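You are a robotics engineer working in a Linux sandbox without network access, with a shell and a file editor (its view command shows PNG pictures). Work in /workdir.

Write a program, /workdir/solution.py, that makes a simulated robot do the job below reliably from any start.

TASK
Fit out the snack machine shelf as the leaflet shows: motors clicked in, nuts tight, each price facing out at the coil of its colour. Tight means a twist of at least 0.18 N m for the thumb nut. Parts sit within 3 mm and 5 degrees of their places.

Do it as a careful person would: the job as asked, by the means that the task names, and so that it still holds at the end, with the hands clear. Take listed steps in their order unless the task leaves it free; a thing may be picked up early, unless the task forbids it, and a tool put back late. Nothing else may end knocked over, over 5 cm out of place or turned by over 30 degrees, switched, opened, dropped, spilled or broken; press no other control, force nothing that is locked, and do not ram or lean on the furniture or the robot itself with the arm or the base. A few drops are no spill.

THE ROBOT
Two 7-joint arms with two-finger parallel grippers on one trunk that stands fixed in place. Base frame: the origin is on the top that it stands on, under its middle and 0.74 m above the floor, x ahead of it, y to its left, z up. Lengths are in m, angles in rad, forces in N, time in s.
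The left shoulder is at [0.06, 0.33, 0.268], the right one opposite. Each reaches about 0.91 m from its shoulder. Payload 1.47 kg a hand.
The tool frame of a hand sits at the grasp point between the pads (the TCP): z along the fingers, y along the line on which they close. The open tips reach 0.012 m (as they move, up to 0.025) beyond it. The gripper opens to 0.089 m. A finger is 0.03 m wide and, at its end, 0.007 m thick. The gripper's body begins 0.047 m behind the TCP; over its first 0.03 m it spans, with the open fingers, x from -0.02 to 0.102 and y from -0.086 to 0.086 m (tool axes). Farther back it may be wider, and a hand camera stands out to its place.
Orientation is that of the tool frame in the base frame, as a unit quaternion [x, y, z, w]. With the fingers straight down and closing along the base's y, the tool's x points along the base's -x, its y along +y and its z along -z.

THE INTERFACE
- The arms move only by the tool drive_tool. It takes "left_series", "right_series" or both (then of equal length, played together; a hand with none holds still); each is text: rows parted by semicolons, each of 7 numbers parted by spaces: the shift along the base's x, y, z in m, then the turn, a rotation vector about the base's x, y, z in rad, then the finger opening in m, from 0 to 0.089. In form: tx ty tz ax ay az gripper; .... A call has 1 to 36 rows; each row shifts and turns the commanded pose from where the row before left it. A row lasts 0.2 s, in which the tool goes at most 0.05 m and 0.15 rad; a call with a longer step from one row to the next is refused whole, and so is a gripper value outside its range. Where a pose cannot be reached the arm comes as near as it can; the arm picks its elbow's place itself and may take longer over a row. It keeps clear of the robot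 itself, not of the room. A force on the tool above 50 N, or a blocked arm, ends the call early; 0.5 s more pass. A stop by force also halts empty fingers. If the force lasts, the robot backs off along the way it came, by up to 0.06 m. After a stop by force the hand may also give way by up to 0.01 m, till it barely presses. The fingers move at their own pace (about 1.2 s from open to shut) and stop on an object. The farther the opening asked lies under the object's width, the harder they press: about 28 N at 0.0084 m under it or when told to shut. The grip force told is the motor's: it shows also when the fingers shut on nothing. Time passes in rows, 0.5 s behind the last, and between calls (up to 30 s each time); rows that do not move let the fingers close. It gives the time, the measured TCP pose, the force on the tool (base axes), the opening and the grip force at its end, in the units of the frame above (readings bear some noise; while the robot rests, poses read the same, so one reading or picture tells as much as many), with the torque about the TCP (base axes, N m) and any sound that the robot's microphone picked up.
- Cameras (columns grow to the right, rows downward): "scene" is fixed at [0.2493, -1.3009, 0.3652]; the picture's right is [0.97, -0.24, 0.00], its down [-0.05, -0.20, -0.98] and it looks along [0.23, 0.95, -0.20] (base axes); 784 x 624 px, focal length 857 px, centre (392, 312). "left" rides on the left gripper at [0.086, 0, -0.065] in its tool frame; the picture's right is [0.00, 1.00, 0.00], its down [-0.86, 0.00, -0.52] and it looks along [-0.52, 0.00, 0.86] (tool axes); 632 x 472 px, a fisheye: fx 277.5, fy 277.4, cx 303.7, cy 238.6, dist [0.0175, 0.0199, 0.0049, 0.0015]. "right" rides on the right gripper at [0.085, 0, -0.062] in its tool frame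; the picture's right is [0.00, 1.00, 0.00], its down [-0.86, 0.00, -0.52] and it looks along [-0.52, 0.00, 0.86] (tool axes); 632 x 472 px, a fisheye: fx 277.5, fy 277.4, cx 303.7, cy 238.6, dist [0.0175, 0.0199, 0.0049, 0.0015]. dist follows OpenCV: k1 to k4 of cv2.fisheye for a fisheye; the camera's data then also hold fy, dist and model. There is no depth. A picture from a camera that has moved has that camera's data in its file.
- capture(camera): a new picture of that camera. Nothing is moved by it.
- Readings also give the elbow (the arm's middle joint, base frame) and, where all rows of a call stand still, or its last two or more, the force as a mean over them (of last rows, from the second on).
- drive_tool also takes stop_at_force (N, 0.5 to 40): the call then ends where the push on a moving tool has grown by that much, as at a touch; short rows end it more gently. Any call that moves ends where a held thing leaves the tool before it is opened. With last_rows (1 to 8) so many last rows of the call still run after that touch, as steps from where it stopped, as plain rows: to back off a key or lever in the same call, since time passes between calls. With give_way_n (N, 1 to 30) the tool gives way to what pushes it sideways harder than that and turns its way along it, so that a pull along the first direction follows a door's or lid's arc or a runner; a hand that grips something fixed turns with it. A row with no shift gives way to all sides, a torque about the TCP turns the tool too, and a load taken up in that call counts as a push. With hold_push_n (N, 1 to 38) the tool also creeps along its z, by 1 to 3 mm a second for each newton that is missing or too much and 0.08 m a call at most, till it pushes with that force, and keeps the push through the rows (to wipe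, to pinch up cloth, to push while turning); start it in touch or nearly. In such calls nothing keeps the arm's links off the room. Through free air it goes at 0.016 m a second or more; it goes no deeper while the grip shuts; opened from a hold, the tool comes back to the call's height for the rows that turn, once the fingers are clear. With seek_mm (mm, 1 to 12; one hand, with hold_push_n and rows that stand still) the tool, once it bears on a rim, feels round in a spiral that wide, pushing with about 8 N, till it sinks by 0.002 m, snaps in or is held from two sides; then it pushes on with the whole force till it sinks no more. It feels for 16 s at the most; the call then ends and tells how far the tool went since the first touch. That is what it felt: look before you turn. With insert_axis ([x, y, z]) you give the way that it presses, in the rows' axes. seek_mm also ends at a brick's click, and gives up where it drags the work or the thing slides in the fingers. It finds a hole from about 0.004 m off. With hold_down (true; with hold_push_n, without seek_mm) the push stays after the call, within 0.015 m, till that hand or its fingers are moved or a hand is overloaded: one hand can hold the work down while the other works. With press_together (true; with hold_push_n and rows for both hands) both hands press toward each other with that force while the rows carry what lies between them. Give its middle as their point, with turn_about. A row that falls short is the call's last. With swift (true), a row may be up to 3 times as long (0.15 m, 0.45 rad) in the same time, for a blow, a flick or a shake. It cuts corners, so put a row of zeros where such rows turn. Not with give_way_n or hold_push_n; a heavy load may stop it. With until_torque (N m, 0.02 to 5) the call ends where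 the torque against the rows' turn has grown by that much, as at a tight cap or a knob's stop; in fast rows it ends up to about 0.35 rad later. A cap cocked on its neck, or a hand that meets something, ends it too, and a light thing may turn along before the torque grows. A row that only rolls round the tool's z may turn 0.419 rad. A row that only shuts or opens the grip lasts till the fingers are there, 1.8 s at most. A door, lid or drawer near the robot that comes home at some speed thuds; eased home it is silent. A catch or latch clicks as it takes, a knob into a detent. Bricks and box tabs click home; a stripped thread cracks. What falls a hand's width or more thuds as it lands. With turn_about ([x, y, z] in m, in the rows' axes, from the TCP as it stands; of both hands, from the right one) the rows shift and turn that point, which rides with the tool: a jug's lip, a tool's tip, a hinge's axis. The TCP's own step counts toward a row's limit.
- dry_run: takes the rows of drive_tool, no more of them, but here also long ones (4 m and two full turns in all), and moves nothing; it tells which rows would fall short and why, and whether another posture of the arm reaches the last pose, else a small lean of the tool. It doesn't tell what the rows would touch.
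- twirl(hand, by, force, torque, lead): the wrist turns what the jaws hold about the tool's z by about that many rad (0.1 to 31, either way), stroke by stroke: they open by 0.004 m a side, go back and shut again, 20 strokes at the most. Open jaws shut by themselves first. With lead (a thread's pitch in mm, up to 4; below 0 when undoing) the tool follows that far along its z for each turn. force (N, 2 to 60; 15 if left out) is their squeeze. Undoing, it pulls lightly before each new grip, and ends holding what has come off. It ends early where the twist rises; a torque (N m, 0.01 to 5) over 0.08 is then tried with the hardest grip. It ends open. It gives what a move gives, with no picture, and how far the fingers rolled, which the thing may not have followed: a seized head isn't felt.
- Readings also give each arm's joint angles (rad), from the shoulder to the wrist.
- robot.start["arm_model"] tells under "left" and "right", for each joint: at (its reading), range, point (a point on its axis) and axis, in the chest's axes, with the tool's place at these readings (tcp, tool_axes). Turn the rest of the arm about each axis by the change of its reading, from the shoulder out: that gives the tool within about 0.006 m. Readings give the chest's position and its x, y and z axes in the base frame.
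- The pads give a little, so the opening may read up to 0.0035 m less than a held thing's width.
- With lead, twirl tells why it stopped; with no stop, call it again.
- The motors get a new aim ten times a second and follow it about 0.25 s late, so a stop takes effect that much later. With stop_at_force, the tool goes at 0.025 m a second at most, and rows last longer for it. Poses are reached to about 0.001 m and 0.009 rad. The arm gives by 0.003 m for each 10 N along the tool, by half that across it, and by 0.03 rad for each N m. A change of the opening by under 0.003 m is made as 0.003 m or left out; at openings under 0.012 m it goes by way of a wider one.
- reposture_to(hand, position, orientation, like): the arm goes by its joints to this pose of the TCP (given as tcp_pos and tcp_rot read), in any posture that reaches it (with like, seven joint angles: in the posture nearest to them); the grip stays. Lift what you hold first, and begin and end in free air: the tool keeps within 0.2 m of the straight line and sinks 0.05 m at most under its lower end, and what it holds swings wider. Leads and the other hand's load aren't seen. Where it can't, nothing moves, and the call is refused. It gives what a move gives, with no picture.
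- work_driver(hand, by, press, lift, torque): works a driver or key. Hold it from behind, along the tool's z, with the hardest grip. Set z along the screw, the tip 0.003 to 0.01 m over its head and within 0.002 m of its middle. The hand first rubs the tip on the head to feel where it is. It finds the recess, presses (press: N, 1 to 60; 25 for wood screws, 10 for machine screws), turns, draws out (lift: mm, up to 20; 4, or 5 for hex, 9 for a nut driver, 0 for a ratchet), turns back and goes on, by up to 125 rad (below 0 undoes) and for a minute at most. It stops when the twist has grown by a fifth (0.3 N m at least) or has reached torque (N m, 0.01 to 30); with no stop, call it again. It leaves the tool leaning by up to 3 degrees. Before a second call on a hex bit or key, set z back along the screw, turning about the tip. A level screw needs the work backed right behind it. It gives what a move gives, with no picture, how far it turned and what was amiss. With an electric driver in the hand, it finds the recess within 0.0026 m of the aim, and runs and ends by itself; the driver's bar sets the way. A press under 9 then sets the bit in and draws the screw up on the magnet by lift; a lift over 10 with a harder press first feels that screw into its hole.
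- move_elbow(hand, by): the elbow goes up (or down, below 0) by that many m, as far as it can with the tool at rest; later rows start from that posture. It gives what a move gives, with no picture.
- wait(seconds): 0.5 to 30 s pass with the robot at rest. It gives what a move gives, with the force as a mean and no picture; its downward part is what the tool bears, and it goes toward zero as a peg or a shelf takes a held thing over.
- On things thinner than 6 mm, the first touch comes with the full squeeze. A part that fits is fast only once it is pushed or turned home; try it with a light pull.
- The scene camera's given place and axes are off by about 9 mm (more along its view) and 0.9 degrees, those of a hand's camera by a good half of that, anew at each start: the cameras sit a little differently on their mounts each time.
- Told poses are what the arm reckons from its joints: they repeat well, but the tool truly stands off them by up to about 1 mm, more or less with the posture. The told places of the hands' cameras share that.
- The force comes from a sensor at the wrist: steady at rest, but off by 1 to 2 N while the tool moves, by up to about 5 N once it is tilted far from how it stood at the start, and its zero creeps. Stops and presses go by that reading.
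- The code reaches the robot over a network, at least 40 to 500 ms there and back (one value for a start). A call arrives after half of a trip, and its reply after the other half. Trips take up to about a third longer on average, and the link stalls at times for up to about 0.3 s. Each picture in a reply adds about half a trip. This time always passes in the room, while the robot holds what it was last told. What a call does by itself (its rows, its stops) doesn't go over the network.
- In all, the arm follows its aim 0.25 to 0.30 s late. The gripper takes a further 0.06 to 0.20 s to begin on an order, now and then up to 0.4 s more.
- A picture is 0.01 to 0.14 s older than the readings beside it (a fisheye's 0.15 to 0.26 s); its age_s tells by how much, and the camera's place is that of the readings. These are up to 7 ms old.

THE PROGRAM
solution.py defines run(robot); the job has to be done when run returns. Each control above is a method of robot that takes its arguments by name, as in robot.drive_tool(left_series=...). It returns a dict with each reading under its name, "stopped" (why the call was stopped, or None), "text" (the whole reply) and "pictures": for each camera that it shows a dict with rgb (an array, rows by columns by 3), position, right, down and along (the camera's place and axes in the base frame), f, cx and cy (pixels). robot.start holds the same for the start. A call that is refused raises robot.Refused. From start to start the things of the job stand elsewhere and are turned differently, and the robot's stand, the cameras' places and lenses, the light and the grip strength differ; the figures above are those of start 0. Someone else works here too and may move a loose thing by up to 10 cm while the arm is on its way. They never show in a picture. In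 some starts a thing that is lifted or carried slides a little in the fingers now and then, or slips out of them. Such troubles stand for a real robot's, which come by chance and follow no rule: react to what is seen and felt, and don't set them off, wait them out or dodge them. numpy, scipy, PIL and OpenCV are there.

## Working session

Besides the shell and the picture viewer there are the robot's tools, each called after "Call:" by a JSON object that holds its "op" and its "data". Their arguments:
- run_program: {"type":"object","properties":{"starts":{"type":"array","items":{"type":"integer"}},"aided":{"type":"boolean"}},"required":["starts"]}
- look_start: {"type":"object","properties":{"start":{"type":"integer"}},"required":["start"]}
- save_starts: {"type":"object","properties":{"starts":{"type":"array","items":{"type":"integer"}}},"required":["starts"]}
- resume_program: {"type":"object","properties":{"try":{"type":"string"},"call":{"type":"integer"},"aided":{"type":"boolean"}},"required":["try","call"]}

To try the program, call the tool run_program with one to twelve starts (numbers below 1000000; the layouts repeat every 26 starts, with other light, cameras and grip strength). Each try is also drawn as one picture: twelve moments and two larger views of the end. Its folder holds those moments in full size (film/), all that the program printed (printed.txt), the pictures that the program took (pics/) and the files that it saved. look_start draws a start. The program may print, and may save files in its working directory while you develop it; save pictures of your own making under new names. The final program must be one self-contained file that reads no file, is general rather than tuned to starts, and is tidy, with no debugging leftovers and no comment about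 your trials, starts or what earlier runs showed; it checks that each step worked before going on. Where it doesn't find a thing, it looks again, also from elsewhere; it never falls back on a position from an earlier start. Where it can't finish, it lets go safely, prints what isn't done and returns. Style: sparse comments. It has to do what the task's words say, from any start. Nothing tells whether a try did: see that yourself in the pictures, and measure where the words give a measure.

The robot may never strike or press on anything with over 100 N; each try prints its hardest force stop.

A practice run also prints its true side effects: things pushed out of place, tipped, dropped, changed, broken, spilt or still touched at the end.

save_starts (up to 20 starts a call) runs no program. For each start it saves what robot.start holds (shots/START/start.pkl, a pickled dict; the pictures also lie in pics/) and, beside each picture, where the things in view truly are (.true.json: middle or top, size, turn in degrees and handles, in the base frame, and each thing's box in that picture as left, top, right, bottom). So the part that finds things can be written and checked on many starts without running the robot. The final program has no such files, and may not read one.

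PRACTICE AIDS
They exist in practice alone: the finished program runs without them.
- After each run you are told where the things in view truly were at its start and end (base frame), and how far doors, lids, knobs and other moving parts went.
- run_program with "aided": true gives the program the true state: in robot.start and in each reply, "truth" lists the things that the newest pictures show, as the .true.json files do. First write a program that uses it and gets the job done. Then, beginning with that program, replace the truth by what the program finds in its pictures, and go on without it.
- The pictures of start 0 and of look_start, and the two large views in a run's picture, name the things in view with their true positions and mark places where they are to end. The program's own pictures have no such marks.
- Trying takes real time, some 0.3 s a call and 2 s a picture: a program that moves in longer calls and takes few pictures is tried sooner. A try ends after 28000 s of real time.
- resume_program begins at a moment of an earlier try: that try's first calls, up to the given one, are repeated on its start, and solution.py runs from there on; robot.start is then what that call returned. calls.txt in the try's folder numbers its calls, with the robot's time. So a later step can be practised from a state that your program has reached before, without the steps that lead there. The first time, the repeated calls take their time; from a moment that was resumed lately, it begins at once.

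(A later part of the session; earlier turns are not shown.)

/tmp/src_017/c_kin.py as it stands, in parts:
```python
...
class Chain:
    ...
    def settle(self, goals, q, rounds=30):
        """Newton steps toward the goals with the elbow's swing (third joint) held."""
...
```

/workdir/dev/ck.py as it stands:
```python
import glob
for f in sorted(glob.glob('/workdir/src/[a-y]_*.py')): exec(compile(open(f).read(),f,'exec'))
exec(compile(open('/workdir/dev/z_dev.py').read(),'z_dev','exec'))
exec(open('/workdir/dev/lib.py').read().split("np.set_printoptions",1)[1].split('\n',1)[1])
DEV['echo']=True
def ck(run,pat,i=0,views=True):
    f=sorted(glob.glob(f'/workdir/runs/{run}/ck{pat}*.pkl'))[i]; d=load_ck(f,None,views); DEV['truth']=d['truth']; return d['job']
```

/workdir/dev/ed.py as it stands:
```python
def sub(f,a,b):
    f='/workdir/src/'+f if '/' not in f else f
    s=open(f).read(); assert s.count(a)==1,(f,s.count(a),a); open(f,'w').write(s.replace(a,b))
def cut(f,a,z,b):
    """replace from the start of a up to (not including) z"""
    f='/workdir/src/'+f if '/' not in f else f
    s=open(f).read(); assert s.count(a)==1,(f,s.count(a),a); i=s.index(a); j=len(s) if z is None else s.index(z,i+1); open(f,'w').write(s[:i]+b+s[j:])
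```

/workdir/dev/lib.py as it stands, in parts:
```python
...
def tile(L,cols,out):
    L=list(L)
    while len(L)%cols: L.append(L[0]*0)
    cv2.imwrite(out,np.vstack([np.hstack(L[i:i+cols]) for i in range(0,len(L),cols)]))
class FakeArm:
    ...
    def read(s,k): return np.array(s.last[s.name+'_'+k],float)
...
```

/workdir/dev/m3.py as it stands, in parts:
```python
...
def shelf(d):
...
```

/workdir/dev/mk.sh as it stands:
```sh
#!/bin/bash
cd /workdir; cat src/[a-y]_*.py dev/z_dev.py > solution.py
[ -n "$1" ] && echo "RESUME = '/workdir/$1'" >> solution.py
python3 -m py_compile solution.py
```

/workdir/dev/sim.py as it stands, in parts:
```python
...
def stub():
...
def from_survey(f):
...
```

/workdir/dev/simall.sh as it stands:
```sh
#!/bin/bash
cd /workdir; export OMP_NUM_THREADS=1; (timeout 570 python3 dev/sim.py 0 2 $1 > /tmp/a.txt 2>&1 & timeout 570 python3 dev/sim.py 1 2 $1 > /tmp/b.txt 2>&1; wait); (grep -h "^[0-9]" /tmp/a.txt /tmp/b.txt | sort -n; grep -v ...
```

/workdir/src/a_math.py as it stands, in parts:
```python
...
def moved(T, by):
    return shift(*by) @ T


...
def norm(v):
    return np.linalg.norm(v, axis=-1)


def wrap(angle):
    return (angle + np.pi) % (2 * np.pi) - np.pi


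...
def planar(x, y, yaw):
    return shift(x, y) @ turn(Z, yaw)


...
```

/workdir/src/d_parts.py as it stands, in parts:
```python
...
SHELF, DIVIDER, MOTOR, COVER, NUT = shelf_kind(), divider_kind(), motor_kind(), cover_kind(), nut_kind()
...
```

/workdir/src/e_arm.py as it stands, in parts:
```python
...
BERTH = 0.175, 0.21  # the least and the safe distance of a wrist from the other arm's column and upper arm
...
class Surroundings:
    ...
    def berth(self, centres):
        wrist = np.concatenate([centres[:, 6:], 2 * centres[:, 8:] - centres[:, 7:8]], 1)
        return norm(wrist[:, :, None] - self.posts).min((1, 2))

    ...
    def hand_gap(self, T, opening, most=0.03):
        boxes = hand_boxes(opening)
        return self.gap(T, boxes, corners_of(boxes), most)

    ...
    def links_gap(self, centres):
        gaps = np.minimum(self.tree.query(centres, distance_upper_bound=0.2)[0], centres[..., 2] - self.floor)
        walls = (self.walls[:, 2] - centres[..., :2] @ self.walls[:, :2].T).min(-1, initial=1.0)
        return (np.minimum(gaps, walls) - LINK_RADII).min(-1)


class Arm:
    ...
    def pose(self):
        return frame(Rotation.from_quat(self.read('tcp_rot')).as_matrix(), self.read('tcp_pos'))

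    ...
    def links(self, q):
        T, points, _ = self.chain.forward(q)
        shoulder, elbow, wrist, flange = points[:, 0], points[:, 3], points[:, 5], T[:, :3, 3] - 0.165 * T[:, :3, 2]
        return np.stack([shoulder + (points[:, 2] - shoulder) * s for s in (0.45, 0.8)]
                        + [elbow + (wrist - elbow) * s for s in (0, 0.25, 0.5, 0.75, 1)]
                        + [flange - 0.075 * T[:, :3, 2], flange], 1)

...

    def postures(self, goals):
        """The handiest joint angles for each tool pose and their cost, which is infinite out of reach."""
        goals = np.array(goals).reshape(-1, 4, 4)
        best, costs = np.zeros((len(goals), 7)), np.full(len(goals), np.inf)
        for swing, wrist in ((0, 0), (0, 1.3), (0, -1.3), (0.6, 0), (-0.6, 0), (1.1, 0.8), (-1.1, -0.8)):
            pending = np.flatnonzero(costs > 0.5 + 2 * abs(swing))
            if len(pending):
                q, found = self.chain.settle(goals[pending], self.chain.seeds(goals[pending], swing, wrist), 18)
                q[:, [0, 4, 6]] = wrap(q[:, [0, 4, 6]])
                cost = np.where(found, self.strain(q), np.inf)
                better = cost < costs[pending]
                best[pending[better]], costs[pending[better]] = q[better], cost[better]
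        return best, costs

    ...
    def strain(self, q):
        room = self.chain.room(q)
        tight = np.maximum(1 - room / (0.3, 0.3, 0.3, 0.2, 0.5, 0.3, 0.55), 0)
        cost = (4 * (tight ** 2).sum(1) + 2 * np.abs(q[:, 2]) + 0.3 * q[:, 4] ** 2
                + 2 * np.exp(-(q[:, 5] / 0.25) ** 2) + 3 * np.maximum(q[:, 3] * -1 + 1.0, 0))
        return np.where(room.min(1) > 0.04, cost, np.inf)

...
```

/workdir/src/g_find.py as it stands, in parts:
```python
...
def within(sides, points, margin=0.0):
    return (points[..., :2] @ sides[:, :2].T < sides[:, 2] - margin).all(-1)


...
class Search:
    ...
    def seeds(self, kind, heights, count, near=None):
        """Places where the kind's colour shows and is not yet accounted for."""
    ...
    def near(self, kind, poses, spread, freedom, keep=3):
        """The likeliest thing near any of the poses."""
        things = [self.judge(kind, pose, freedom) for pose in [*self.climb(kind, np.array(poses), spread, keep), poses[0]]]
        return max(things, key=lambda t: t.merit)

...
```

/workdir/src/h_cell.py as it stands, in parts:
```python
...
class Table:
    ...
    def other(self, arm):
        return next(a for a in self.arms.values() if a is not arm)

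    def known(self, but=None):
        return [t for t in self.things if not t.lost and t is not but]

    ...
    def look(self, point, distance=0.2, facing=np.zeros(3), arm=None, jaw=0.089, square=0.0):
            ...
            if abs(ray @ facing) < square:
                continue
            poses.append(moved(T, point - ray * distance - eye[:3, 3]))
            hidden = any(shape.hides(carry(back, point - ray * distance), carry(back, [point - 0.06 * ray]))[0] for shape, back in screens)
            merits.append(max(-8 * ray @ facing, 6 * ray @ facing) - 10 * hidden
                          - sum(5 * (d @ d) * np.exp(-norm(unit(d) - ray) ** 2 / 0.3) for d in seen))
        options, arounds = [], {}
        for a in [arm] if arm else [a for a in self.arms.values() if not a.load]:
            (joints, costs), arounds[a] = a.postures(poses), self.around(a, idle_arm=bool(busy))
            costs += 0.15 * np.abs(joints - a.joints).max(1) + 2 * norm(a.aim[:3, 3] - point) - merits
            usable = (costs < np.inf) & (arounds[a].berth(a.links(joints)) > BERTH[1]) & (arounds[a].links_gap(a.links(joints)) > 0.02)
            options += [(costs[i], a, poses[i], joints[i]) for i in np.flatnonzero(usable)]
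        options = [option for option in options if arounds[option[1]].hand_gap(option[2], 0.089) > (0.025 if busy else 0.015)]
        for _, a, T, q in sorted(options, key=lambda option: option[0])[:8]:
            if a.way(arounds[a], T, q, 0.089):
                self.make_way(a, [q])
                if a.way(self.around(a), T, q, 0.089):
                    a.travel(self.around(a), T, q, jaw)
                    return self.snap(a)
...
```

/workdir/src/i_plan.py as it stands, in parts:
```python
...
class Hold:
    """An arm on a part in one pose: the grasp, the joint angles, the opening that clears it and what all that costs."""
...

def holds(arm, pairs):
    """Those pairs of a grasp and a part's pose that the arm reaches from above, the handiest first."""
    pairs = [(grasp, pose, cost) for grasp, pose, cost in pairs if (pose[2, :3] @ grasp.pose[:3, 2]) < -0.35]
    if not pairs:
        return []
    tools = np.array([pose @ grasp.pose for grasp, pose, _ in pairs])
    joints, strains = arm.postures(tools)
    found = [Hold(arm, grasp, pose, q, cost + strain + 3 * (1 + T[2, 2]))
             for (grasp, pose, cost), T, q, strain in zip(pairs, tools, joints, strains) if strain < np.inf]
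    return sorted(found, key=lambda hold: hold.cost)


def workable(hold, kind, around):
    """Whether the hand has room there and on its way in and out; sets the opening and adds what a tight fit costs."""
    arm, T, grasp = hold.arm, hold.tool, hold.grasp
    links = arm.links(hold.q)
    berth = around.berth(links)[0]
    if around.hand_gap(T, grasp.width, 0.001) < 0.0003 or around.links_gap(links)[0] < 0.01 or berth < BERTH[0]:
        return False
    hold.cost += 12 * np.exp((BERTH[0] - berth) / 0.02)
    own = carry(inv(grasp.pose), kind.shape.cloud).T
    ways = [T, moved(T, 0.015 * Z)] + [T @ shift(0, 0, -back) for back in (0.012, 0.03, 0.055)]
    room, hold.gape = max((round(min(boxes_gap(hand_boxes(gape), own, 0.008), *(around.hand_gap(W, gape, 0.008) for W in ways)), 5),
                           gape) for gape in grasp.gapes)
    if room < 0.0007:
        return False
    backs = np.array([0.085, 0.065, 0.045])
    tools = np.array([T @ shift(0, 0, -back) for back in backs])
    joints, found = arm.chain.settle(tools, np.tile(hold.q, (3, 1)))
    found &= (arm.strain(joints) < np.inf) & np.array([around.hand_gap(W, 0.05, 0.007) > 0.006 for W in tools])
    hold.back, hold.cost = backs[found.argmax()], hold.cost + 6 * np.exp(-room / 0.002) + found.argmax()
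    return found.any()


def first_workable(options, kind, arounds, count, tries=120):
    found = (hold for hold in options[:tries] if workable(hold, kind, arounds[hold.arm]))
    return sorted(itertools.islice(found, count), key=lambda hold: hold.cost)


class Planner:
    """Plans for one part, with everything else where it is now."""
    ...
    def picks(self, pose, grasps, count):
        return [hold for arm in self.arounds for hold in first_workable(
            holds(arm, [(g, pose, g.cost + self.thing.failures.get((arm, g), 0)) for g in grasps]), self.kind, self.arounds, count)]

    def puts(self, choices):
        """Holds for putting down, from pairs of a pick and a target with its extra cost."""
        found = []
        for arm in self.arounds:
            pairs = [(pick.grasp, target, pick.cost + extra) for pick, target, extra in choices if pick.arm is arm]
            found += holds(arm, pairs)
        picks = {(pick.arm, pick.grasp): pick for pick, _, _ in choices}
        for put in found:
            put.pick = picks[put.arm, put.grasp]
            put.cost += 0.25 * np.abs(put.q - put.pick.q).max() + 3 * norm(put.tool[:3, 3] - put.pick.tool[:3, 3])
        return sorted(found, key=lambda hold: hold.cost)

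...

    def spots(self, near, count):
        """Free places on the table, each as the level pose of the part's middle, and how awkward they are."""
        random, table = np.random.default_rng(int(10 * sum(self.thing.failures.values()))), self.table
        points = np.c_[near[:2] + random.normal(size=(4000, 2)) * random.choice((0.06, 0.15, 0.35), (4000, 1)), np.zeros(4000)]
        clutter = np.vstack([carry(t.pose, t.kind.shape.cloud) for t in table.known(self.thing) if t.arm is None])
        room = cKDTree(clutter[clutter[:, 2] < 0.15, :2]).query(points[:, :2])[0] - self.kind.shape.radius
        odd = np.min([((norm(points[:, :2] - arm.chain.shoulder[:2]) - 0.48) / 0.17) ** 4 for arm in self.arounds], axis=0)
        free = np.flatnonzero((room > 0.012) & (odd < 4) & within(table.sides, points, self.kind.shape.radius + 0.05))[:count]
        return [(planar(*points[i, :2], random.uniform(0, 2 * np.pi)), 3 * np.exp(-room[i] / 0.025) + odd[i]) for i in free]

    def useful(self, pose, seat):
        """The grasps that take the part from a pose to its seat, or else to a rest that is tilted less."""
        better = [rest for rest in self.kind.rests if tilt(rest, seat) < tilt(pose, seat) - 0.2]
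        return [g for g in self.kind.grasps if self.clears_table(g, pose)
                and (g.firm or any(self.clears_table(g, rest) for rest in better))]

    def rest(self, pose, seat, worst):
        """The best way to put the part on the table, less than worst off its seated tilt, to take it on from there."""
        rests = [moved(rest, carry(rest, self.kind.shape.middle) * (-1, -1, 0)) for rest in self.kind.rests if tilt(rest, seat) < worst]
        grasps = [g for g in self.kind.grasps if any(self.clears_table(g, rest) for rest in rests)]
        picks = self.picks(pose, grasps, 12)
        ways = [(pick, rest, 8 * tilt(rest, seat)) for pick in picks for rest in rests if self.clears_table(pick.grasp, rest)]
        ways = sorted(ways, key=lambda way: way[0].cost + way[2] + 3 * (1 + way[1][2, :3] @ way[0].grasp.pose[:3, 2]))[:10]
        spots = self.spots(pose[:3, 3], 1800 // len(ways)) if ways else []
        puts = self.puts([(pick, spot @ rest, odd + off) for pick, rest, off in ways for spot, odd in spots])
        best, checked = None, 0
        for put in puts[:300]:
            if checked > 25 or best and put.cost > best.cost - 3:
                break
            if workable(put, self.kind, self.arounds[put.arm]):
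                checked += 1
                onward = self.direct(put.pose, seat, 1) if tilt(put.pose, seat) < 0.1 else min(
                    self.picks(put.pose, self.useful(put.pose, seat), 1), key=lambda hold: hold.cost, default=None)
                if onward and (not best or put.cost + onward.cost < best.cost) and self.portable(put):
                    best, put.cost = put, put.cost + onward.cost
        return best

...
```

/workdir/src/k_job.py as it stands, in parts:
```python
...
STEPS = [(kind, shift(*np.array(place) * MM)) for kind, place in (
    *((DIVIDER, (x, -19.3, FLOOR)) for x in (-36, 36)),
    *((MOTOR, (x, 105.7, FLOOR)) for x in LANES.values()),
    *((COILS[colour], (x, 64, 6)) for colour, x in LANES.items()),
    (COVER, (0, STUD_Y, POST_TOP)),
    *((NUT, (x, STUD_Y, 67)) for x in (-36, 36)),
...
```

View /workdir/shots/10/pics/000_scene.png

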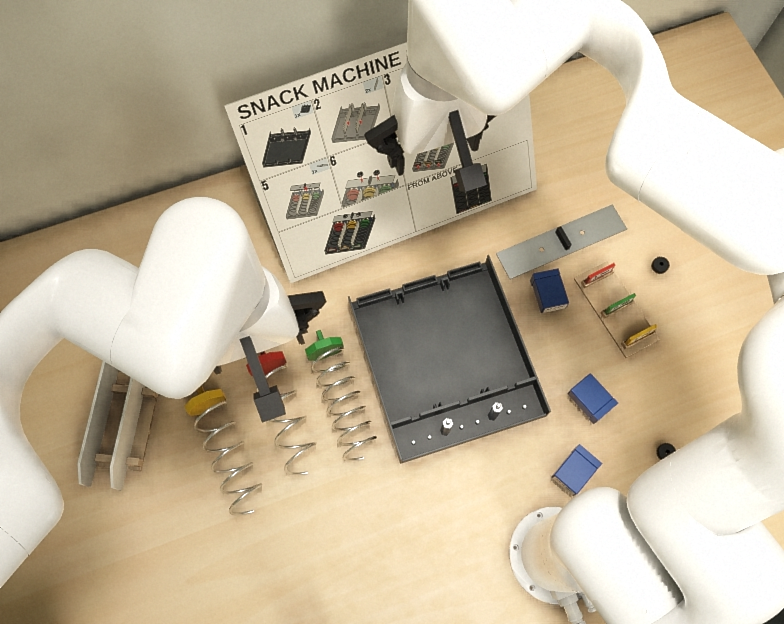

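```bash
cd /workdir && cat > dev/t11.py <<'E'
__name__='x'
exec(open('/workdir/dev/sim.py').read()); stub()
n,job=from_survey([f for f in SURVEYS if 'start10' in f][0]); tb=job.table
t=[t for t in tb.parts if t.kind is MOTOR][0]; P=Planner(tb,t)
for k in (2,3,4):
  seated=tb.shelf.pose@STEPS[k][1]
  for arm in tb.arms.values():
    for g in MOTOR.grasps[:2]:
        T=seated@g.pose; q,c=arm.postures([T]); ar=P.arounds[arm]
        h=Hold(arm,g,seated,q[0],0)
        print(k,arm.name,T[:3,0].round(1),c.round(1),q[0].round(2),'hand %.4f links %.3f berth %.3f'%(ar.hand_gap(T,g.width),ar.links_gap(arm.links(q))[0],ar.berth(arm.links(q))[0]),workable(h,MOTOR,ar) if c[0]<99 else '')
print(tb.arms['right'].chain.range)
E
OMP_NUM_THREADS=1 timeout 500 python3 dev/t11.py 2>&1 | tail -34 | cut -c1-220
```

```text
2 left [-0.1 -1.   0. ] [1.1] [ 1.29  1.18  0.    0.64  0.    1.32 -0.33] hand 0.0151 links 0.055 berth 0.192 True
2 left [0.1 1.  0. ] [2.3] [1.29 1.18 0.   0.64 0.   1.32 2.81] hand 0.0151 links 0.055 berth 0.192 True
2 right [-0.1 -1.   0. ] [3.5] [-0.96 -1.24  1.1   3.06  1.08  1.28  0.74] hand 0.0151 links -0.007 berth 0.651 False
2 right [0.1 1.  0. ] [3.5] [-0.96 -1.24  1.1   3.06  1.08  1.28 -2.4 ] hand 0.0151 links -0.007 berth 0.651 False
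3 left [-0.1 -1.   0. ] [0.] [ 1.25  0.78  0.    1.35  0.    1.01 -0.37] hand 0.0151 links 0.080 berth 0.208 True
3 left [0.1 1.  0. ] [0.9] [1.25 0.78 0.   1.35 0.   1.01 2.77] hand 0.0151 links 0.080 berth 0.208 True
3 right [-0.1 -1.   0. ] [3.2] [-0.63 -1.19  1.1   3.04  1.07  1.24  1.09] hand 0.0151 links 0.062 berth 0.598 False
3 right [0.1 1.  0. ] [3.2] [-0.63 -1.19  1.1   3.04  1.07  1.24 -2.05] hand 0.0151 links 0.062 berth 0.598 False
4 left [-0.1 -1.   0. ] [0.] [ 1.21  0.55  0.    1.73  0.    0.85 -0.42] hand 0.0151 links 0.103 berth 0.237 True
4 left [0.1 1.  0. ] [0.6] [1.21 0.55 0.   1.73 0.   0.85 2.73] hand 0.0151 links 0.103 berth 0.237 True
4 right [-0.1 -1.   0. ] [0.6] [ 0.5  -0.56  0.    3.04  0.    0.67  2.13] hand 0.0151 links 0.118 berth 0.584 True
4 right [0.1 1.  0. ] [0.6] [ 0.5  -0.56  0.    3.04 -0.    0.67 -1.01] hand 0.0151 links 0.118 berth 0.584 True
[[-3.05  3.05]
 [-2.02  2.06]
 [-3.05  3.05]
 [-0.05  3.16]
 [-3.05  3.05]
 [-1.66  3.11]
 [-3.05  3.05]]
```

```bash
cd /workdir && cat > dev/t11.py <<'E'
__name__='x'
exec(open('/workdir/dev/sim.py').read()); stub()
n,job=from_survey([f for f in SURVEYS if 'start10' in f][0]); tb=job.table
t=[t for t in tb.parts if t.kind is MOTOR][0]; P=Planner(tb,t); arm=tb.arms['right']; ar=P.arounds[arm]
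for k in (2,3):
  seated=tb.shelf.pose@STEPS[k][1]; T=seated@MOTOR.grasps[0].pose
  for sw,wr in ((0,0),(.6,0),(.6,.6),(1.1,.8),(1.5,1.2),(1.9,1.5),(-.6,-.6),(-1.1,-.8),(-1.5,-1.2),(-1.9,-1.5)):
    Ts=np.array([moved(T,h*Z) for h in(0,.045,.085,.15)]); q,ok=arm.chain.settle(Ts[:1],arm.chain.seeds(Ts[:1],sw,wr),30); q[:,[0,4,6]]=wrap(q[:,[0,4,6]])
    qs,oks=arm.chain.settle(Ts,np.tile(q,(4,1)))
    print(k,sw,ok,q[0].round(2),oks*1,qs[:,3].round(2),qs[:,1].round(2),arm.strain(qs).round(1),(ar.links_gap(arm.links(qs))*1000).round(),[round(1000*ar.hand_gap(W,.05)) for W in Ts])
E
OMP_NUM_THREADS=1 timeout 500 python3 dev/t11.py 2>&1 | tail -34 | cut -c1-220
```

```text
2 0 [ True] [-0.15 -0.78  0.    3.15  0.    0.77  1.48] [1 1 1 1] [3.15 3.07 2.98 2.8 ] [-0.78 -0.94 -1.01 -1.03] [inf 1.2 0.  0. ] [118. 236. 273. 270.] [16, 30, 30, 30]
2 0.6 [ True] [-0.55 -0.86  0.6   3.12  0.59  0.88  1.09] [1 1 1 1] [3.12 3.04 2.94 2.75] [-0.86 -1.06 -1.18 -1.31] [inf 1.9 1.3 1.3] [115.  79.  45. -10.] [16, 30, 30, 30]
2 0.6 [ True] [-0.55 -0.86  0.6   3.12  0.59  0.88  1.09] [1 1 1 1] [3.12 3.04 2.94 2.75] [-0.86 -1.06 -1.18 -1.31] [inf 1.9 1.3 1.3] [115.  79.  45. -10.] [16, 30, 30, 30]
2 1.1 [ True] [-0.96 -1.24  1.1   3.06  1.08  1.28  0.74] [1 0 0 0] [3.06 2.94 2.84 2.67] [-1.24 -1.82 -1.99 -1.98] [3.5 3.  inf 5.5] [ -7. -45.  -9.  29.] [16, 30, 30, 30]
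2 1.5 [False] [-1.79 -3.14  1.5   3.16 -3.13  3.15  1.48] [0 0 0 0] [3.16 3.25 3.31 3.38] [-3.14 -3.13 -3.1  -3.02] [inf inf inf inf] [-93. -93. -93. -90.] [16, 30, 30, 30]
2 1.9 [ True] [-2.32  1.58  1.9   3.03 -1.24  1.61  2.34] [1 0 0 0] [3.03 2.92 2.88 2.8 ] [1.58 2.37 2.05 1.58] [4.8 inf inf 4.2] [118.   3.  79. 202.] [16, 30, 30, 30]
2 -0.6 [ True] [ 0.25 -0.86 -0.6   3.12 -0.59  0.88  1.86] [1 1 1 1] [3.12 3.04 2.94 2.75] [-0.86 -1.06 -1.18 -1.31] [inf 1.9 1.3 1.3] [118. 236. 253. 237.] [16, 30, 30, 30]
2 -1.1 [ True] [ 0.67 -1.24 -1.1   3.06 -1.08  1.28  2.21] [1 0 0 0] [3.06 2.94 2.84 2.67] [-1.24 -1.83 -1.99 -1.98] [3.5 3.1 inf 6.7] [118. 144. 104. 105.] [16, 30, 30, 30]
2 -1.5 [False] [ 1.5  -3.14 -1.5   3.16  3.14  3.15  1.47] [0 0 0 0] [3.16 3.25 3.31 3.38] [-3.14 -3.13 -3.1  -3.02] [inf inf inf inf] [-93. -93. -93. -90.] [16, 30, 30, 30]
2 -1.9 [ True] [ 2.02  1.58 -1.9   3.03  1.24  1.61  0.61] [1 0 0 0] [3.03 2.92 2.86 2.8 ] [1.58 2.37 2.27 1.57] [4.8 inf inf 4.1] [-43.   3.  -3. -45.] [16, 30, 30, 30]
3 0 [ True] [ 0.21 -0.74  0.    3.13  0.    0.75  1.83] [1 1 1 1] [3.13 3.05 2.96 2.79] [-0.74 -0.9  -0.97 -1.  ] [inf 0.9 0.  0. ] [118. 236. 276. 274.] [16, 30, 30, 30]
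3 0.6 [ True] [-0.21 -0.82  0.6   3.1   0.58  0.85  1.45] [1 1 1 1] [3.1  3.02 2.93 2.74] [-0.82 -1.02 -1.14 -1.26] [3.3 1.7 1.3 1.3] [118. 236. 129.  64.] [16, 30, 30, 30]
3 0.6 [ True] [-0.21 -0.82  0.6   3.1   0.58  0.85  1.45] [1 1 1 1] [3.1  3.02 2.93 2.74] [-0.82 -1.02 -1.14 -1.26] [3.3 1.7 1.3 1.3] [118. 236. 129.  64.] [16, 30, 30, 30]
3 1.1 [ True] [-0.63 -1.19  1.1   3.04  1.07  1.24  1.09] [1 0 0 0] [3.04 2.92 2.83 2.67] [-1.19 -1.85 -1.94 -1.93] [3.2 3.3 4.6 4.5] [ 62. -25. -33. -33.] [16, 30, 30, 30]
3 1.5 [False] [-1.44 -3.14  1.5   3.15 -3.14  3.13  1.83] [0 0 0 0] [3.15 3.23 3.3  3.37] [-3.14 -3.13 -3.11 -3.04] [inf inf inf inf] [-93. -93. -93. -91.] [16, 30, 30, 30]
3 1.9 [ True] [-1.95  1.53  1.9   3.01 -1.24  1.57  2.69] [1 0 0 0] [3.01 2.9  2.86 2.77] [1.53 2.32 2.02 1.53] [5.  inf 9.9 6.4] [118.   3.  88. 149.] [16, 30, 30, 30]
3 -0.6 [ True] [ 0.62 -0.82 -0.6   3.1  -0.58  0.85  2.21] [1 1 1 1] [3.1  3.02 2.93 2.74] [-0.82 -1.02 -1.14 -1.26] [3.4 1.7 1.3 1.3] [118. 236. 258. 243.] [16, 30, 30, 30]
3 -1.1 [ True] [ 1.04 -1.19 -1.1   3.04 -1.07  1.24  2.56] [1 0 0 0] [3.04 2.92 2.83 2.67] [-1.19 -1.85 -1.94 -1.93] [3.2 4.7 7.2 inf] [118. 139. 116. 105.] [16, 30, 30, 30]
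3 -1.5 [False] [ 1.85 -3.14 -1.5   3.15 -3.14  3.13  1.83] [0 0 0 0] [3.15 3.23 3.3  3.37] [-3.14 -3.13 -3.11 -3.03] [inf inf inf inf] [-93. -93. -93. -91.] [16, 30, 30, 30]
3 -1.9 [ True] [ 2.36  1.53 -1.9   3.01  1.24  1.57  0.96] [1 0 0 0] [3.01 2.9  2.88 2.78] [1.53 2.32 1.97 1.53] [4.5 inf 6.1 4.1] [ 22.  -7.  -9. -28.] [16, 30, 30, 30]
```

```bash
cd /workdir && python3 - <<'E'
exec(open('/workdir/dev/ed.py').read())
f='e_arm.py'
sub(f,"def postures(self, goals):","def postures(self, goals, around=None):")
sub(f,"((0, 0), (0, 1.3), (0, -1.3), (0.6, 0), (-0.6, 0), (1.1, 0.8), (-1.1, -0.8))","((0, 0), (0, 1.3), (0, -1.3), (0.5, 0), (-0.5, 0), (0.85, 0.7), (-0.85, -0.7))")
sub(f,"""                cost = np.where(found, self.strain(q), np.inf)
""","""                if around:
                    found &= around.links_gap(self.links(q)) > 0.012
                cost = np.where(found, self.strain(q), np.inf)
""")
sub(f,"""2 * np.abs(q[:, 2]) + 0.3""","""2 * np.abs(q[:, 2]) + 2 * q[:, 2] ** 2 + 0.3""")
sub(f,"3 * np.maximum(q[:, 3] * -1 + 1.0, 0))","3 * np.maximum(1 - q[:, 3], 0))")
sub(f,"np.where(room.min(1) > 0.04, cost, np.inf)","np.where((room > (0.04, 0.04, 0.04, 0.02, 0.04, 0.04, 0.04)).all(1), cost, np.inf)")
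f='i_plan.py'
sub(f,"def holds(arm, pairs):","def holds(arm, pairs, around):")
sub(f,"arm.postures(tools)","arm.postures(tools, around)")
sub(f,"""    links = arm.links(hold.q)
    berth = around.berth(links)[0]
    if around.hand_gap(T, grasp.width, 0.001) < 0.0003 or around.links_gap(links)[0] < 0.01 or berth < BERTH[0]:""",
"""    berth = around.berth(arm.links(hold.q))[0]
    if around.hand_gap(T, grasp.width, 0.001) < 0.0003 or berth < BERTH[0]:""")
sub(f,"""        return [hold for arm in self.arounds for hold in first_workable(
            holds(arm, [(g, pose, g.cost + self.thing.failures.get((arm, g), 0)) for g in grasps]), self.kind, self.arounds, count)]""",
"""        return [hold for arm, around in self.arounds.items() for hold in first_workable(
            holds(arm, [(g, pose, g.cost + self.thing.failures.get((arm, g), 0)) for g in grasps], around), self.kind, self.arounds, count)]""")
sub(f,"""        for arm in self.arounds:
            pairs = [(pick.grasp""","""        for arm, around in self.arounds.items():
            pairs = [(pick.grasp""")
sub(f,"found += holds(arm, pairs)","found += holds(arm, pairs, around)")
cut(f,"    def spots(self","    def useful",'''    def finishers(self, seat):
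        """What it costs each arm at the least to put the part in its seat."""
        costs = {}
        for arm, around in self.arounds.items():
            pairs = [(g, seat @ twin, g.cost + self.thing.failures.get((arm, g), 0))
                     for g in self.kind.grasps if g.firm for twin in self.kind.twins[:2]]
            costs[arm] = min((put.cost for put in first_workable(holds(arm, pairs, around), self.kind, self.arounds, 3)), default=30)
        return costs

    def spots(self, near, seat, count):
        """Free places on the table, each as the level pose of the part's middle, and how awkward they are."""
        random, table = np.random.default_rng(int(10 * sum(self.thing.failures.values()))), self.table
        points = np.c_[near[:2] + random.normal(size=(4000, 2)) * random.choice((0.06, 0.15, 0.35), (4000, 1)), np.zeros(4000)]
        clutter = np.vstack([t.cloud for t in table.known(self.thing)])
        room = cKDTree(clutter[clutter[:, 2] < 0.15, :2]).query(points[:, :2])[0] - self.kind.shape.radius
        reach, costs = {arm: norm(points[:, :2] - arm.chain.shoulder[:2]) for arm in self.arounds}, self.finishers(seat)
        odd = np.min([((reach[arm] - 0.48) / 0.17) ** 4 + np.exp((0.25 - reach[table.other(arm)]) / 0.02) + cost
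                      for arm, cost in costs.items()], axis=0) - min(costs.values())
        free = np.flatnonzero((room > 0.012) & (odd < 5) & within(table.sides, points, self.kind.shape.radius + 0.05))[:count]
        return [(planar(*points[i, :2], random.uniform(0, 2 * np.pi)), 3 * np.exp(-room[i] / 0.025) + odd[i]) for i in free]

''')
sub(f,"self.spots(pose[:3, 3], 1800 // len(ways))","self.spots(pose[:3, 3], seat, 1800 // len(ways))")
f='h_cell.py'
sub(f,"""            (joints, costs), arounds[a] = a.postures(poses), self.around(a, idle_arm=bool(busy))
""","""            arounds[a] = self.around(a, idle_arm=bool(busy))
            joints, costs = a.postures(poses, arounds[a])
""")
sub(f," & (arounds[a].links_gap(a.links(joints)) > 0.02)","")
E
sed -i 's/timeout 570/timeout 1500/g' dev/simall.sh; dev/simall.sh > /tmp/sim.txt; sed 's/,v0.[89]//g;s/,s0.[89]\/2[0-9]//g' /tmp/sim.txt
```

```text
0 43s div:L6 div:L7 mot:R4 mot:r7,R4 mot:r10,R4 coi:R1 coi:L2 coi:R6 cov:R4 nut:R2 nut:R2 tag:R2 tag:R1 tag:R1
1 73s div:L2 div:L2 mot:r8,R4 mot:r10,R4 mot:r16,l10,L5 coi:L2 coi:L2 coi:R6 cov:R3 nut:R2 nut:R6 tag:R2 tag:R3 tag:R3
2 47s div:L2 div:L2 mot:R4 mot:r8,R4 mot:r16,R5 coi:R2 coi:L2 coi:R6 cov:R3 nut:R2 nut:R2 tag:R2 tag:R2,v0.7 tag:R3
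3 52s div:L4 div:L7 mot:r8,R4 mot:r9,R4 mot:r9,R5 coi:R1 coi:R2 coi:R5 cov:R4 nut:R2 nut:R2 tag:R2 tag:R2 tag:R2
4 79s div:L3 div:L4 mot:r8,R4 mot:r15,r9,R4 mot:r8,R4 coi:L2 coi:L3 coi:R6 cov:R3 nut:R2 nut:R2 tag:R3 tag:R2 tag:R2
5 47s div:L4 div:L7 mot:R4 mot:r15,r9,R4 mot:r8,R5 coi:R1 coi:L2 coi:R6 cov:R3 nut:R2 nut:R2 tag:R1 tag:R1 tag:R1
6 54s div:L6,s0.6/24 div:L9,s0.6/22 mot:r11,R4 mot:r7,R3 mot:r8,R4 coi:R2 coi:R3 coi:R6 cov:R3 nut:R1 nut:R6 tag:R2,s0.6/37 tag:R2,s0.6/32 tag:R3,s0.6/28,v0.6
7 64s div:L3 div:L4 mot:R4 mot:r9,R4 mot:r16,r8,R5 coi:L2 coi:L4 coi:R6 cov:R3 nut:R2 nut:R2 tag:R3 tag:R3 tag:R2
8 39s div:L2 div:R2 mot:R4 mot:r10,R4 mot:r8,R4 coi:R2 coi:R2 coi:R6 cov:R3 nut:R3 nut:R3 tag:R2 tag:R4 tag:R3,s0.6/23
9 74s div:R2 div:R2,s0.8/34 mot:r8,R4 mot:r8,R4 mot:r10,R4 coi:R1 coi:R2 coi:R6 cov:R3 nut:R2 nut:R2 tag:R2 tag:R3 tag:R2,s0.7/23
10 58s div:R2 div:L2 mot:r16,R9 mot:r18,r15,L7 mot:r9,R5 coi:R2 coi:R3 coi:R6 cov:R4 nut:R8 nut:R3 tag:R2,s0.7/28 tag:R2,s0.7/28 tag:R2
11 60s div:L4 div:L6 mot:r9,R5 mot:r9,R4 mot:r8,R4 coi:R2 coi:L2 coi:R6 cov:R3 nut:R2 nut:R2 tag:R2 tag:R2 tag:R2
12 82s div:L4 div:L5 mot:r12,R4 mot:r14,r8,R4 mot:r8,R4 coi:L2 coi:L4 coi:R6 cov:R3 nut:R2 nut:R2 tag:R3,s0.7/23 tag:R3 tag:R3
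18 85s div:L5 div:L3 mot:R4 mot:r9,R4 mot:r15,r8,R5 coi:L2 coi:L4 coi:R6 cov:R3 nut:R2 nut:R2 tag:R2,s0.7/28 tag:R2 tag:R2
```

```bash
cd /workdir && dev/mk.sh && df -h /workdir | tail -1
```

```text
/dev/vda        252G  2.6G   79G   4% /
```

Call:
{"op": "run_program", "data": {"starts": [1,4,7,8,10,12], "aided": true}}

```text
start 1: the program ran to its end; ended at 1250 s after 483 calls; force stops 0; side effects: none; picture: runs/020_start1/film.png
truly, at the start (base frame, m): snack machine shelf middle [0.367, -0.107, 0.039], turned -92.0 degrees; lane divider middle [0.395, 0.403, 0.036], turned -112.0 degrees; lane divider middle [0.378, 0.363, 0.036], turned -112.0 degrees; red snack coil middle [0.284, 0.169, 0.028], turned -92.0 degrees; red price tag middle [0.389, -0.409, 0.021], turned -93.0 degrees; yellow snack coil middle [0.411, 0.275, 0.028], turned -89.0 degrees; yellow price tag middle [0.279, -0.404, 0.021], turned -93.0 degrees; green snack coil middle [0.315, 0.073, 0.028], turned -91.0 degrees; green price tag middle [0.334, -0.406, 0.021], turned -93.0 degrees; motor cover middle [0.537, -0.443, 0.011], turned -159.0 degrees; coil motor middle [0.14, -0.163, 0.02], turned -48.0 degrees; coil motor middle [0.289, -0.299, 0.02], turned 19.0 degrees; coil motor middle [0.466, -0.304, 0.02], turned 2.0 degrees; thumb nut middle [0.267, -0.477, 0.008], turned -131.0 degrees; thumb nut middle [0.196, -0.497, 0.008], turned -137.0 degrees; leaflet middle [0.649, -0.031, 0.133], turned -89.0 degrees
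truly, at the end (base frame, m): snack machine shelf middle [0.367, -0.107, 0.039], turned -92.0 degrees; lane divider middle [0.346, -0.142, 0.034], turned -93.0 degrees; lane divider middle [0.349, -0.071, 0.034], turned -93.0 degrees; red snack coil middle [0.365, -0.036, 0.034], turned -92.0 degrees; red price tag middle [0.25, -0.031, 0.026], turned -92.0 degrees; yellow snack coil middle [0.362, -0.107, 0.034], turned -93.0 degrees; yellow price tag middle [0.247, -0.102, 0.026], turned -93.0 degrees; green snack coil middle [0.358, -0.18, 0.034], turned -91.0 degrees; green price tag middle [0.244, -0.174, 0.026], turned -93.0 degrees; motor cover middle [0.469, -0.113, 0.074], turned -92.0 degrees; coil motor middle [0.462, -0.183, 0.035], turned -92.0 degrees; coil motor middle [0.465, -0.111, 0.035], turned -92.0 degrees; coil motor middle [0.468, -0.04, 0.035], turned -92.0 degrees; thumb nut middle [0.47, -0.076, 0.075], turned -99.0 degrees; thumb nut middle [0.467, -0.148, 0.075], turned -93.0 degrees; price tag holder middle [0.334, -0.406, 0.008], turned -93.0 degrees
yellow coil: the grasp missed
All parts are fitted.

start 4: the program ran to its end; ended at 1311 s after 491 calls; force stops 0; side effects: none; picture: runs/020_start4/film.png
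truly, at the start (base frame, m): snack machine shelf middle [0.368, -0.127, 0.039], turned -45.0 degrees; lane divider middle [-0.02, 0.192, 0.036], turned -68.0 degrees; lane divider middle [-0.004, 0.151, 0.036], turned -68.0 degrees; red snack coil middle [0.149, 0.01, 0.028], turned -44.0 degrees; red price tag middle [0.617, -0.324, 0.021], turned -67.0 degrees; yellow snack coil middle [0.127, 0.114, 0.028], turned -50.0 degrees; yellow price tag middle [0.516, -0.367, 0.021], turned -67.0 degrees; green snack coil middle [0.302, 0.053, 0.028], turned -43.0 degrees; green price tag middle [0.567, -0.345, 0.021], turned -67.0 degrees; motor cover middle [0.73, -0.166, 0.011], turned -127.0 degrees; coil motor middle [0.293, -0.34, 0.02], turned 103.0 degrees; coil motor middle [0.423, -0.315, 0.02], turned -129.0 degrees; coil motor middle [0.585, -0.171, 0.02], turned 23.0 degrees; thumb nut middle [0.345, -0.453, 0.008], turned -94.0 degrees; thumb nut middle [0.513, -0.473, 0.008], turned -157.0 degrees; leaflet middle [0.57, 0.093, 0.133], turned -46.0 degrees
truly, at the end (base frame, m): snack machine shelf middle [0.368, -0.127, 0.039], turned -45.0 degrees; lane divider middle [0.38, -0.167, 0.034], turned -45.0 degrees; lane divider middle [0.329, -0.116, 0.034], turned -45.0 degrees; red snack coil middle [0.314, -0.082, 0.034], turned -44.0 degrees; red price tag middle [0.233, -0.161, 0.026], turned -45.0 degrees; yellow snack coil middle [0.364, -0.131, 0.034], turned -45.0 degrees; yellow price tag middle [0.284, -0.212, 0.026], turned -45.0 degrees; green snack coil middle [0.415, -0.181, 0.034], turned -45.0 degrees; green price tag middle [0.334, -0.263, 0.026], turned -45.0 degrees; motor cover middle [0.441, -0.055, 0.074], turned -45.0 degrees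; coil motor middle [0.438, -0.058, 0.035], turned -45.0 degrees; coil motor middle [0.488, -0.109, 0.035], turned -45.0 degrees; coil motor middle [0.387, -0.007, 0.035], turned -45.0 degrees; thumb nut middle [0.415, -0.03, 0.075], turned -66.0 degrees; thumb nut middle [0.465, -0.081, 0.075], turned -116.0 degrees; price tag holder middle [0.567, -0.345, 0.008], turned -67.0 degrees
thumb nut: the nut does not get tight
All parts are fitted.

start 7: the program ran to its end; ended at 1370 s after 537 calls; force stops 0; side effects: none; picture: runs/020_start7/film.png
truly, at the start (base frame, m): snack machine shelf middle [0.327, -0.095, 0.039], turned -45.0 degrees; lane divider middle [-0.07, 0.169, 0.036], turned -46.0 degrees; lane divider middle [-0.039, 0.137, 0.036], turned -46.0 degrees; red snack coil middle [0.144, 0.085, 0.028], turned -38.0 degrees; red price tag middle [0.461, -0.379, 0.021], turned -54.0 degrees; yellow snack coil middle [0.077, 0.151, 0.028], turned -48.0 degrees; yellow price tag middle [0.372, -0.443, 0.021], turned -54.0 degrees; green snack coil middle [0.217, 0.034, 0.028], turned -46.0 degrees; green price tag middle [0.416, -0.411, 0.021], turned -54.0 degrees; motor cover middle [0.676, -0.246, 0.011], turned -57.0 degrees; coil motor middle [0.222, -0.383, 0.02], turned -101.0 degrees; coil motor middle [0.383, -0.281, 0.02], turned 49.0 degrees; coil motor middle [0.474, -0.229, 0.029], turned -37.0 degrees; thumb nut middle [0.498, -0.449, 0.008], turned -171.0 degrees; thumb nut middle [0.544, -0.353, 0.008], turned 97.0 degrees; leaflet middle [0.537, 0.119, 0.133], turned -45.0 degrees
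truly, at the end (base frame, m): snack machine shelf middle [0.327, -0.095, 0.039], turned -45.0 degrees; lane divider middle [0.339, -0.134, 0.034], turned -45.0 degrees; lane divider middle [0.288, -0.084, 0.034], turned -45.0 degrees; red snack coil middle [0.273, -0.049, 0.034], turned -44.0 degrees; red price tag middle [0.192, -0.13, 0.026], turned -45.0 degrees; yellow snack coil middle [0.324, -0.099, 0.034], turned -45.0 degrees; yellow price tag middle [0.242, -0.18, 0.026], turned -45.0 degrees; green snack coil middle [0.376, -0.151, 0.034], turned -44.0 degrees; green price tag middle [0.293, -0.231, 0.026], turned -45.0 degrees; motor cover middle [0.4, -0.023, 0.074], turned -44.0 degrees; coil motor middle [0.448, -0.076, 0.035], turned -45.0 degrees; coil motor middle [0.397, -0.026, 0.035], turned -45.0 degrees; coil motor middle [0.345, 0.025, 0.035], turned -45.0 degrees; thumb nut middle [0.425, -0.049, 0.075], turned -128.0 degrees; thumb nut middle [0.373, 0.002, 0.075], turned 130.0 degrees; price tag holder middle [0.416, -0.411, 0.008], turned -54.0 degrees
motor: stopped in row 5 (right hand): the held thing left the tool; the commanded pose is now the measured one
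motor: something has moved
thumb nut: the nut does not get tight
All parts are fitted.

start 8: the program ran to its end; ended at 1397 s after 500 calls; force stops 0; side effects: none; picture: runs/020_start8/film.png
truly, at the start (base frame, m): snack machine shelf middle [0.392, -0.304, 0.039], turned -94.0 degrees; lane divider middle [0.497, 0.173, 0.036], turned -116.0 degrees; lane divider middle [0.477, 0.134, 0.036], turned -116.0 degrees; red snack coil middle [0.428, -0.033, 0.028], turned 92.0 degrees; red price tag middle [0.386, -0.587, 0.021], turned -90.0 degrees; yellow snack coil middle [0.398, 0.045, 0.028], turned -90.0 degrees; yellow price tag middle [0.276, -0.586, 0.021], turned -90.0 degrees; green snack coil middle [0.397, -0.111, 0.028], turned -89.0 degrees; green price tag middle [0.331, -0.587, 0.021], turned -90.0 degrees; motor cover middle [0.483, -0.549, 0.011], turned 90.0 degrees; coil motor middle [0.136, -0.459, 0.02], turned 20.0 degrees; coil motor middle [0.342, -0.445, 0.02], turned 12.0 degrees; coil motor middle [0.421, -0.513, 0.029], turned -90.0 degrees; thumb nut middle [0.201, -0.518, 0.008], turned -25.0 degrees; thumb nut middle [0.244, -0.468, 0.008], turned -155.0 degrees; divider rack middle [0.487, 0.153, 0.011], turned -116.0 degrees
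truly, at the end (base frame, m): snack machine shelf middle [0.392, -0.304, 0.039], turned -94.0 degrees; lane divider middle [0.371, -0.339, 0.034], turned -94.0 degrees; lane divider middle [0.376, -0.267, 0.034], turned -94.0 degrees; red snack coil middle [0.392, -0.232, 0.034], turned -94.0 degrees; red price tag middle [0.277, -0.224, 0.026], turned -94.0 degrees; yellow snack coil middle [0.387, -0.302, 0.034], turned -94.0 degrees; yellow price tag middle [0.272, -0.296, 0.026], turned -94.0 degrees; green snack coil middle [0.383, -0.375, 0.034], turned -94.0 degrees; green price tag middle [0.268, -0.367, 0.026], turned -94.0 degrees; motor cover middle [0.495, -0.311, 0.074], turned 86.0 degrees; coil motor middle [0.486, -0.382, 0.035], turned -94.0 degrees; coil motor middle [0.491, -0.31, 0.035], turned -94.0 degrees; coil motor middle [0.495, -0.238, 0.035], turned -94.0 degrees; thumb nut middle [0.492, -0.346, 0.075], turned 5.0 degrees; thumb nut middle [0.496, -0.274, 0.075], turned -139.0 degrees; price tag holder middle [0.331, -0.586, 0.008], turned -91.0 degrees
divider: stopped in row 5 (left hand): the held thing left the tool; the commanded pose is now the measured one
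motor: something has moved
thumb nut: it is not in its seat
All parts are fitted.

start 10: the program ran to its end; ended at 782 s after 314 calls; force stops 0; side effects: none; picture: runs/020_start10/film.png
truly, at the start (base frame, m): snack machine shelf middle [0.369, -0.293, 0.039], turned 87.0 degrees; lane divider middle [0.448, 0.2, 0.036], turned -117.0 degrees; lane divider middle [0.428, 0.16, 0.036], turned -117.0 degrees; red snack coil middle [0.376, -0.046, 0.028], turned -88.0 degrees; red price tag middle [0.407, -0.558, 0.021], turned -83.0 degrees; yellow snack coil middle [0.352, 0.047, 0.028], turned -84.0 degrees; yellow price tag middle [0.298, -0.572, 0.021], turned -83.0 degrees; green snack coil middle [0.369, -0.13, 0.028], turned -90.0 degrees; green price tag middle [0.352, -0.565, 0.021], turned -83.0 degrees; motor cover middle [0.484, -0.535, 0.011], turned -86.0 degrees; coil motor middle [0.152, -0.399, 0.02], turned -153.0 degrees; coil motor middle [0.236, -0.463, 0.02], turned 109.0 degrees; coil motor middle [0.407, -0.474, 0.02], turned -98.0 degrees; thumb nut middle [0.131, -0.533, 0.008], turned 66.0 degrees; thumb nut middle [0.391, -0.657, 0.008], turned 113.0 degrees; leaflet middle [0.667, -0.321, 0.133], turned -88.0 degrees
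truly, at the end (base frame, m): snack machine shelf middle [0.367, -0.293, 0.039], turned 87.0 degrees; lane divider middle [0.389, -0.258, 0.034], turned 87.0 degrees; lane divider middle [0.385, -0.33, 0.034], turned 87.0 degrees; red snack coil middle [0.376, -0.046, 0.028], turned -88.0 degrees; red price tag middle [0.407, -0.558, 0.021], turned -83.0 degrees; yellow snack coil middle [0.352, 0.047, 0.028], turned -84.0 degrees; yellow price tag middle [0.298, -0.572, 0.021], turned -83.0 degrees; green snack coil middle [0.369, -0.13, 0.028], turned -90.0 degrees; green price tag middle [0.352, -0.565, 0.021], turned -83.0 degrees; motor cover middle [0.484, -0.535, 0.011], turned -86.0 degrees; coil motor middle [0.166, -0.723, 0.029], turned -8.0 degrees; coil motor middle [0.266, -0.361, 0.035], turned 87.0 degrees; coil motor middle [0.269, -0.289, 0.035], turned 87.0 degrees; thumb nut middle [0.391, -0.657, 0.008], turned 113.0 degrees; price tag holder middle [0.352, -0.565, 0.008], turned -83.0 degrees
motor: the arm fell short
motor: no clear way
motor: no clear way
motor: no clear way
motor: no clear way
motor: something has moved
motor: no way to take it
motor: no way to take it
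motor: no way to take it
motor: no way to take it
motor: no way to take it
motor: no way to take it
motor: no way to take it
motor: no way to take it
motor: no way to take it
motor: no way to take it
motor: no way to take it
motor: no way to take it
motor: no way to take it
Stopped: the motor cannot be fitted
Not done: motor, red coil, yellow coil, green coil, cover, thumb nut, thumb nut, red price tag, yellow price tag, green price tag

start 12: the program ran to its end; ended at 1436 s after 514 calls; force stops 0; side effects: none; picture: runs/020_start12/film.png
truly, at the start (base frame, m): snack machine shelf middle [0.316, -0.108, 0.039], turned -46.0 degrees; lane divider middle [-0.047, 0.176, 0.036], turned -40.0 degrees; lane divider middle [-0.013, 0.148, 0.036], turned -40.0 degrees; red snack coil middle [0.151, 0.087, 0.028], turned -45.0 degrees; red price tag middle [0.573, -0.296, 0.021], turned -32.0 degrees; yellow snack coil middle [0.091, 0.148, 0.028], turned -45.0 degrees; yellow price tag middle [0.514, -0.389, 0.021], turned -32.0 degrees; green snack coil middle [0.197, 0.013, 0.028], turned -40.0 degrees; green price tag middle [0.543, -0.342, 0.021], turned -32.0 degrees; motor cover middle [0.691, -0.207, 0.011], turned -163.0 degrees; coil motor middle [0.26, -0.319, 0.02], turned 114.0 degrees; coil motor middle [0.469, -0.215, 0.02], turned 179.0 degrees; coil motor middle [0.542, -0.171, 0.02], turned 136.0 degrees; thumb nut middle [0.501, -0.472, 0.008], turned 25.0 degrees; thumb nut middle [0.567, -0.441, 0.008], turned 156.0 degrees; price tag holder middle [0.543, -0.342, 0.008], turned -32.0 degrees
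truly, at the end (base frame, m): snack machine shelf middle [0.315, -0.108, 0.039], turned -46.0 degrees; lane divider middle [0.326, -0.148, 0.034], turned -46.0 degrees; lane divider middle [0.276, -0.096, 0.034], turned -46.0 degrees; red snack coil middle [0.26, -0.06, 0.034], turned -46.0 degrees; red price tag middle [0.179, -0.141, 0.026], turned -46.0 degrees; yellow snack coil middle [0.31, -0.111, 0.034], turned -46.0 degrees; yellow price tag middle [0.228, -0.192, 0.026], turned -46.0 degrees; green snack coil middle [0.361, -0.162, 0.034], turned -46.0 degrees; green price tag middle [0.279, -0.244, 0.026], turned -46.0 degrees; motor cover middle [0.389, -0.037, 0.074], turned -45.0 degrees; coil motor middle [0.436, -0.091, 0.035], turned -46.0 degrees; coil motor middle [0.385, -0.039, 0.035], turned -46.0 degrees; coil motor middle [0.335, 0.012, 0.035], turned -46.0 degrees; thumb nut middle [0.413, -0.062, 0.075], turned 24.0 degrees; thumb nut middle [0.363, -0.011, 0.075], turned 179.0 degrees; price tag holder middle [0.543, -0.344, 0.008], turned -33.0 degrees
green price tag: something has moved
All parts are fitted.
```

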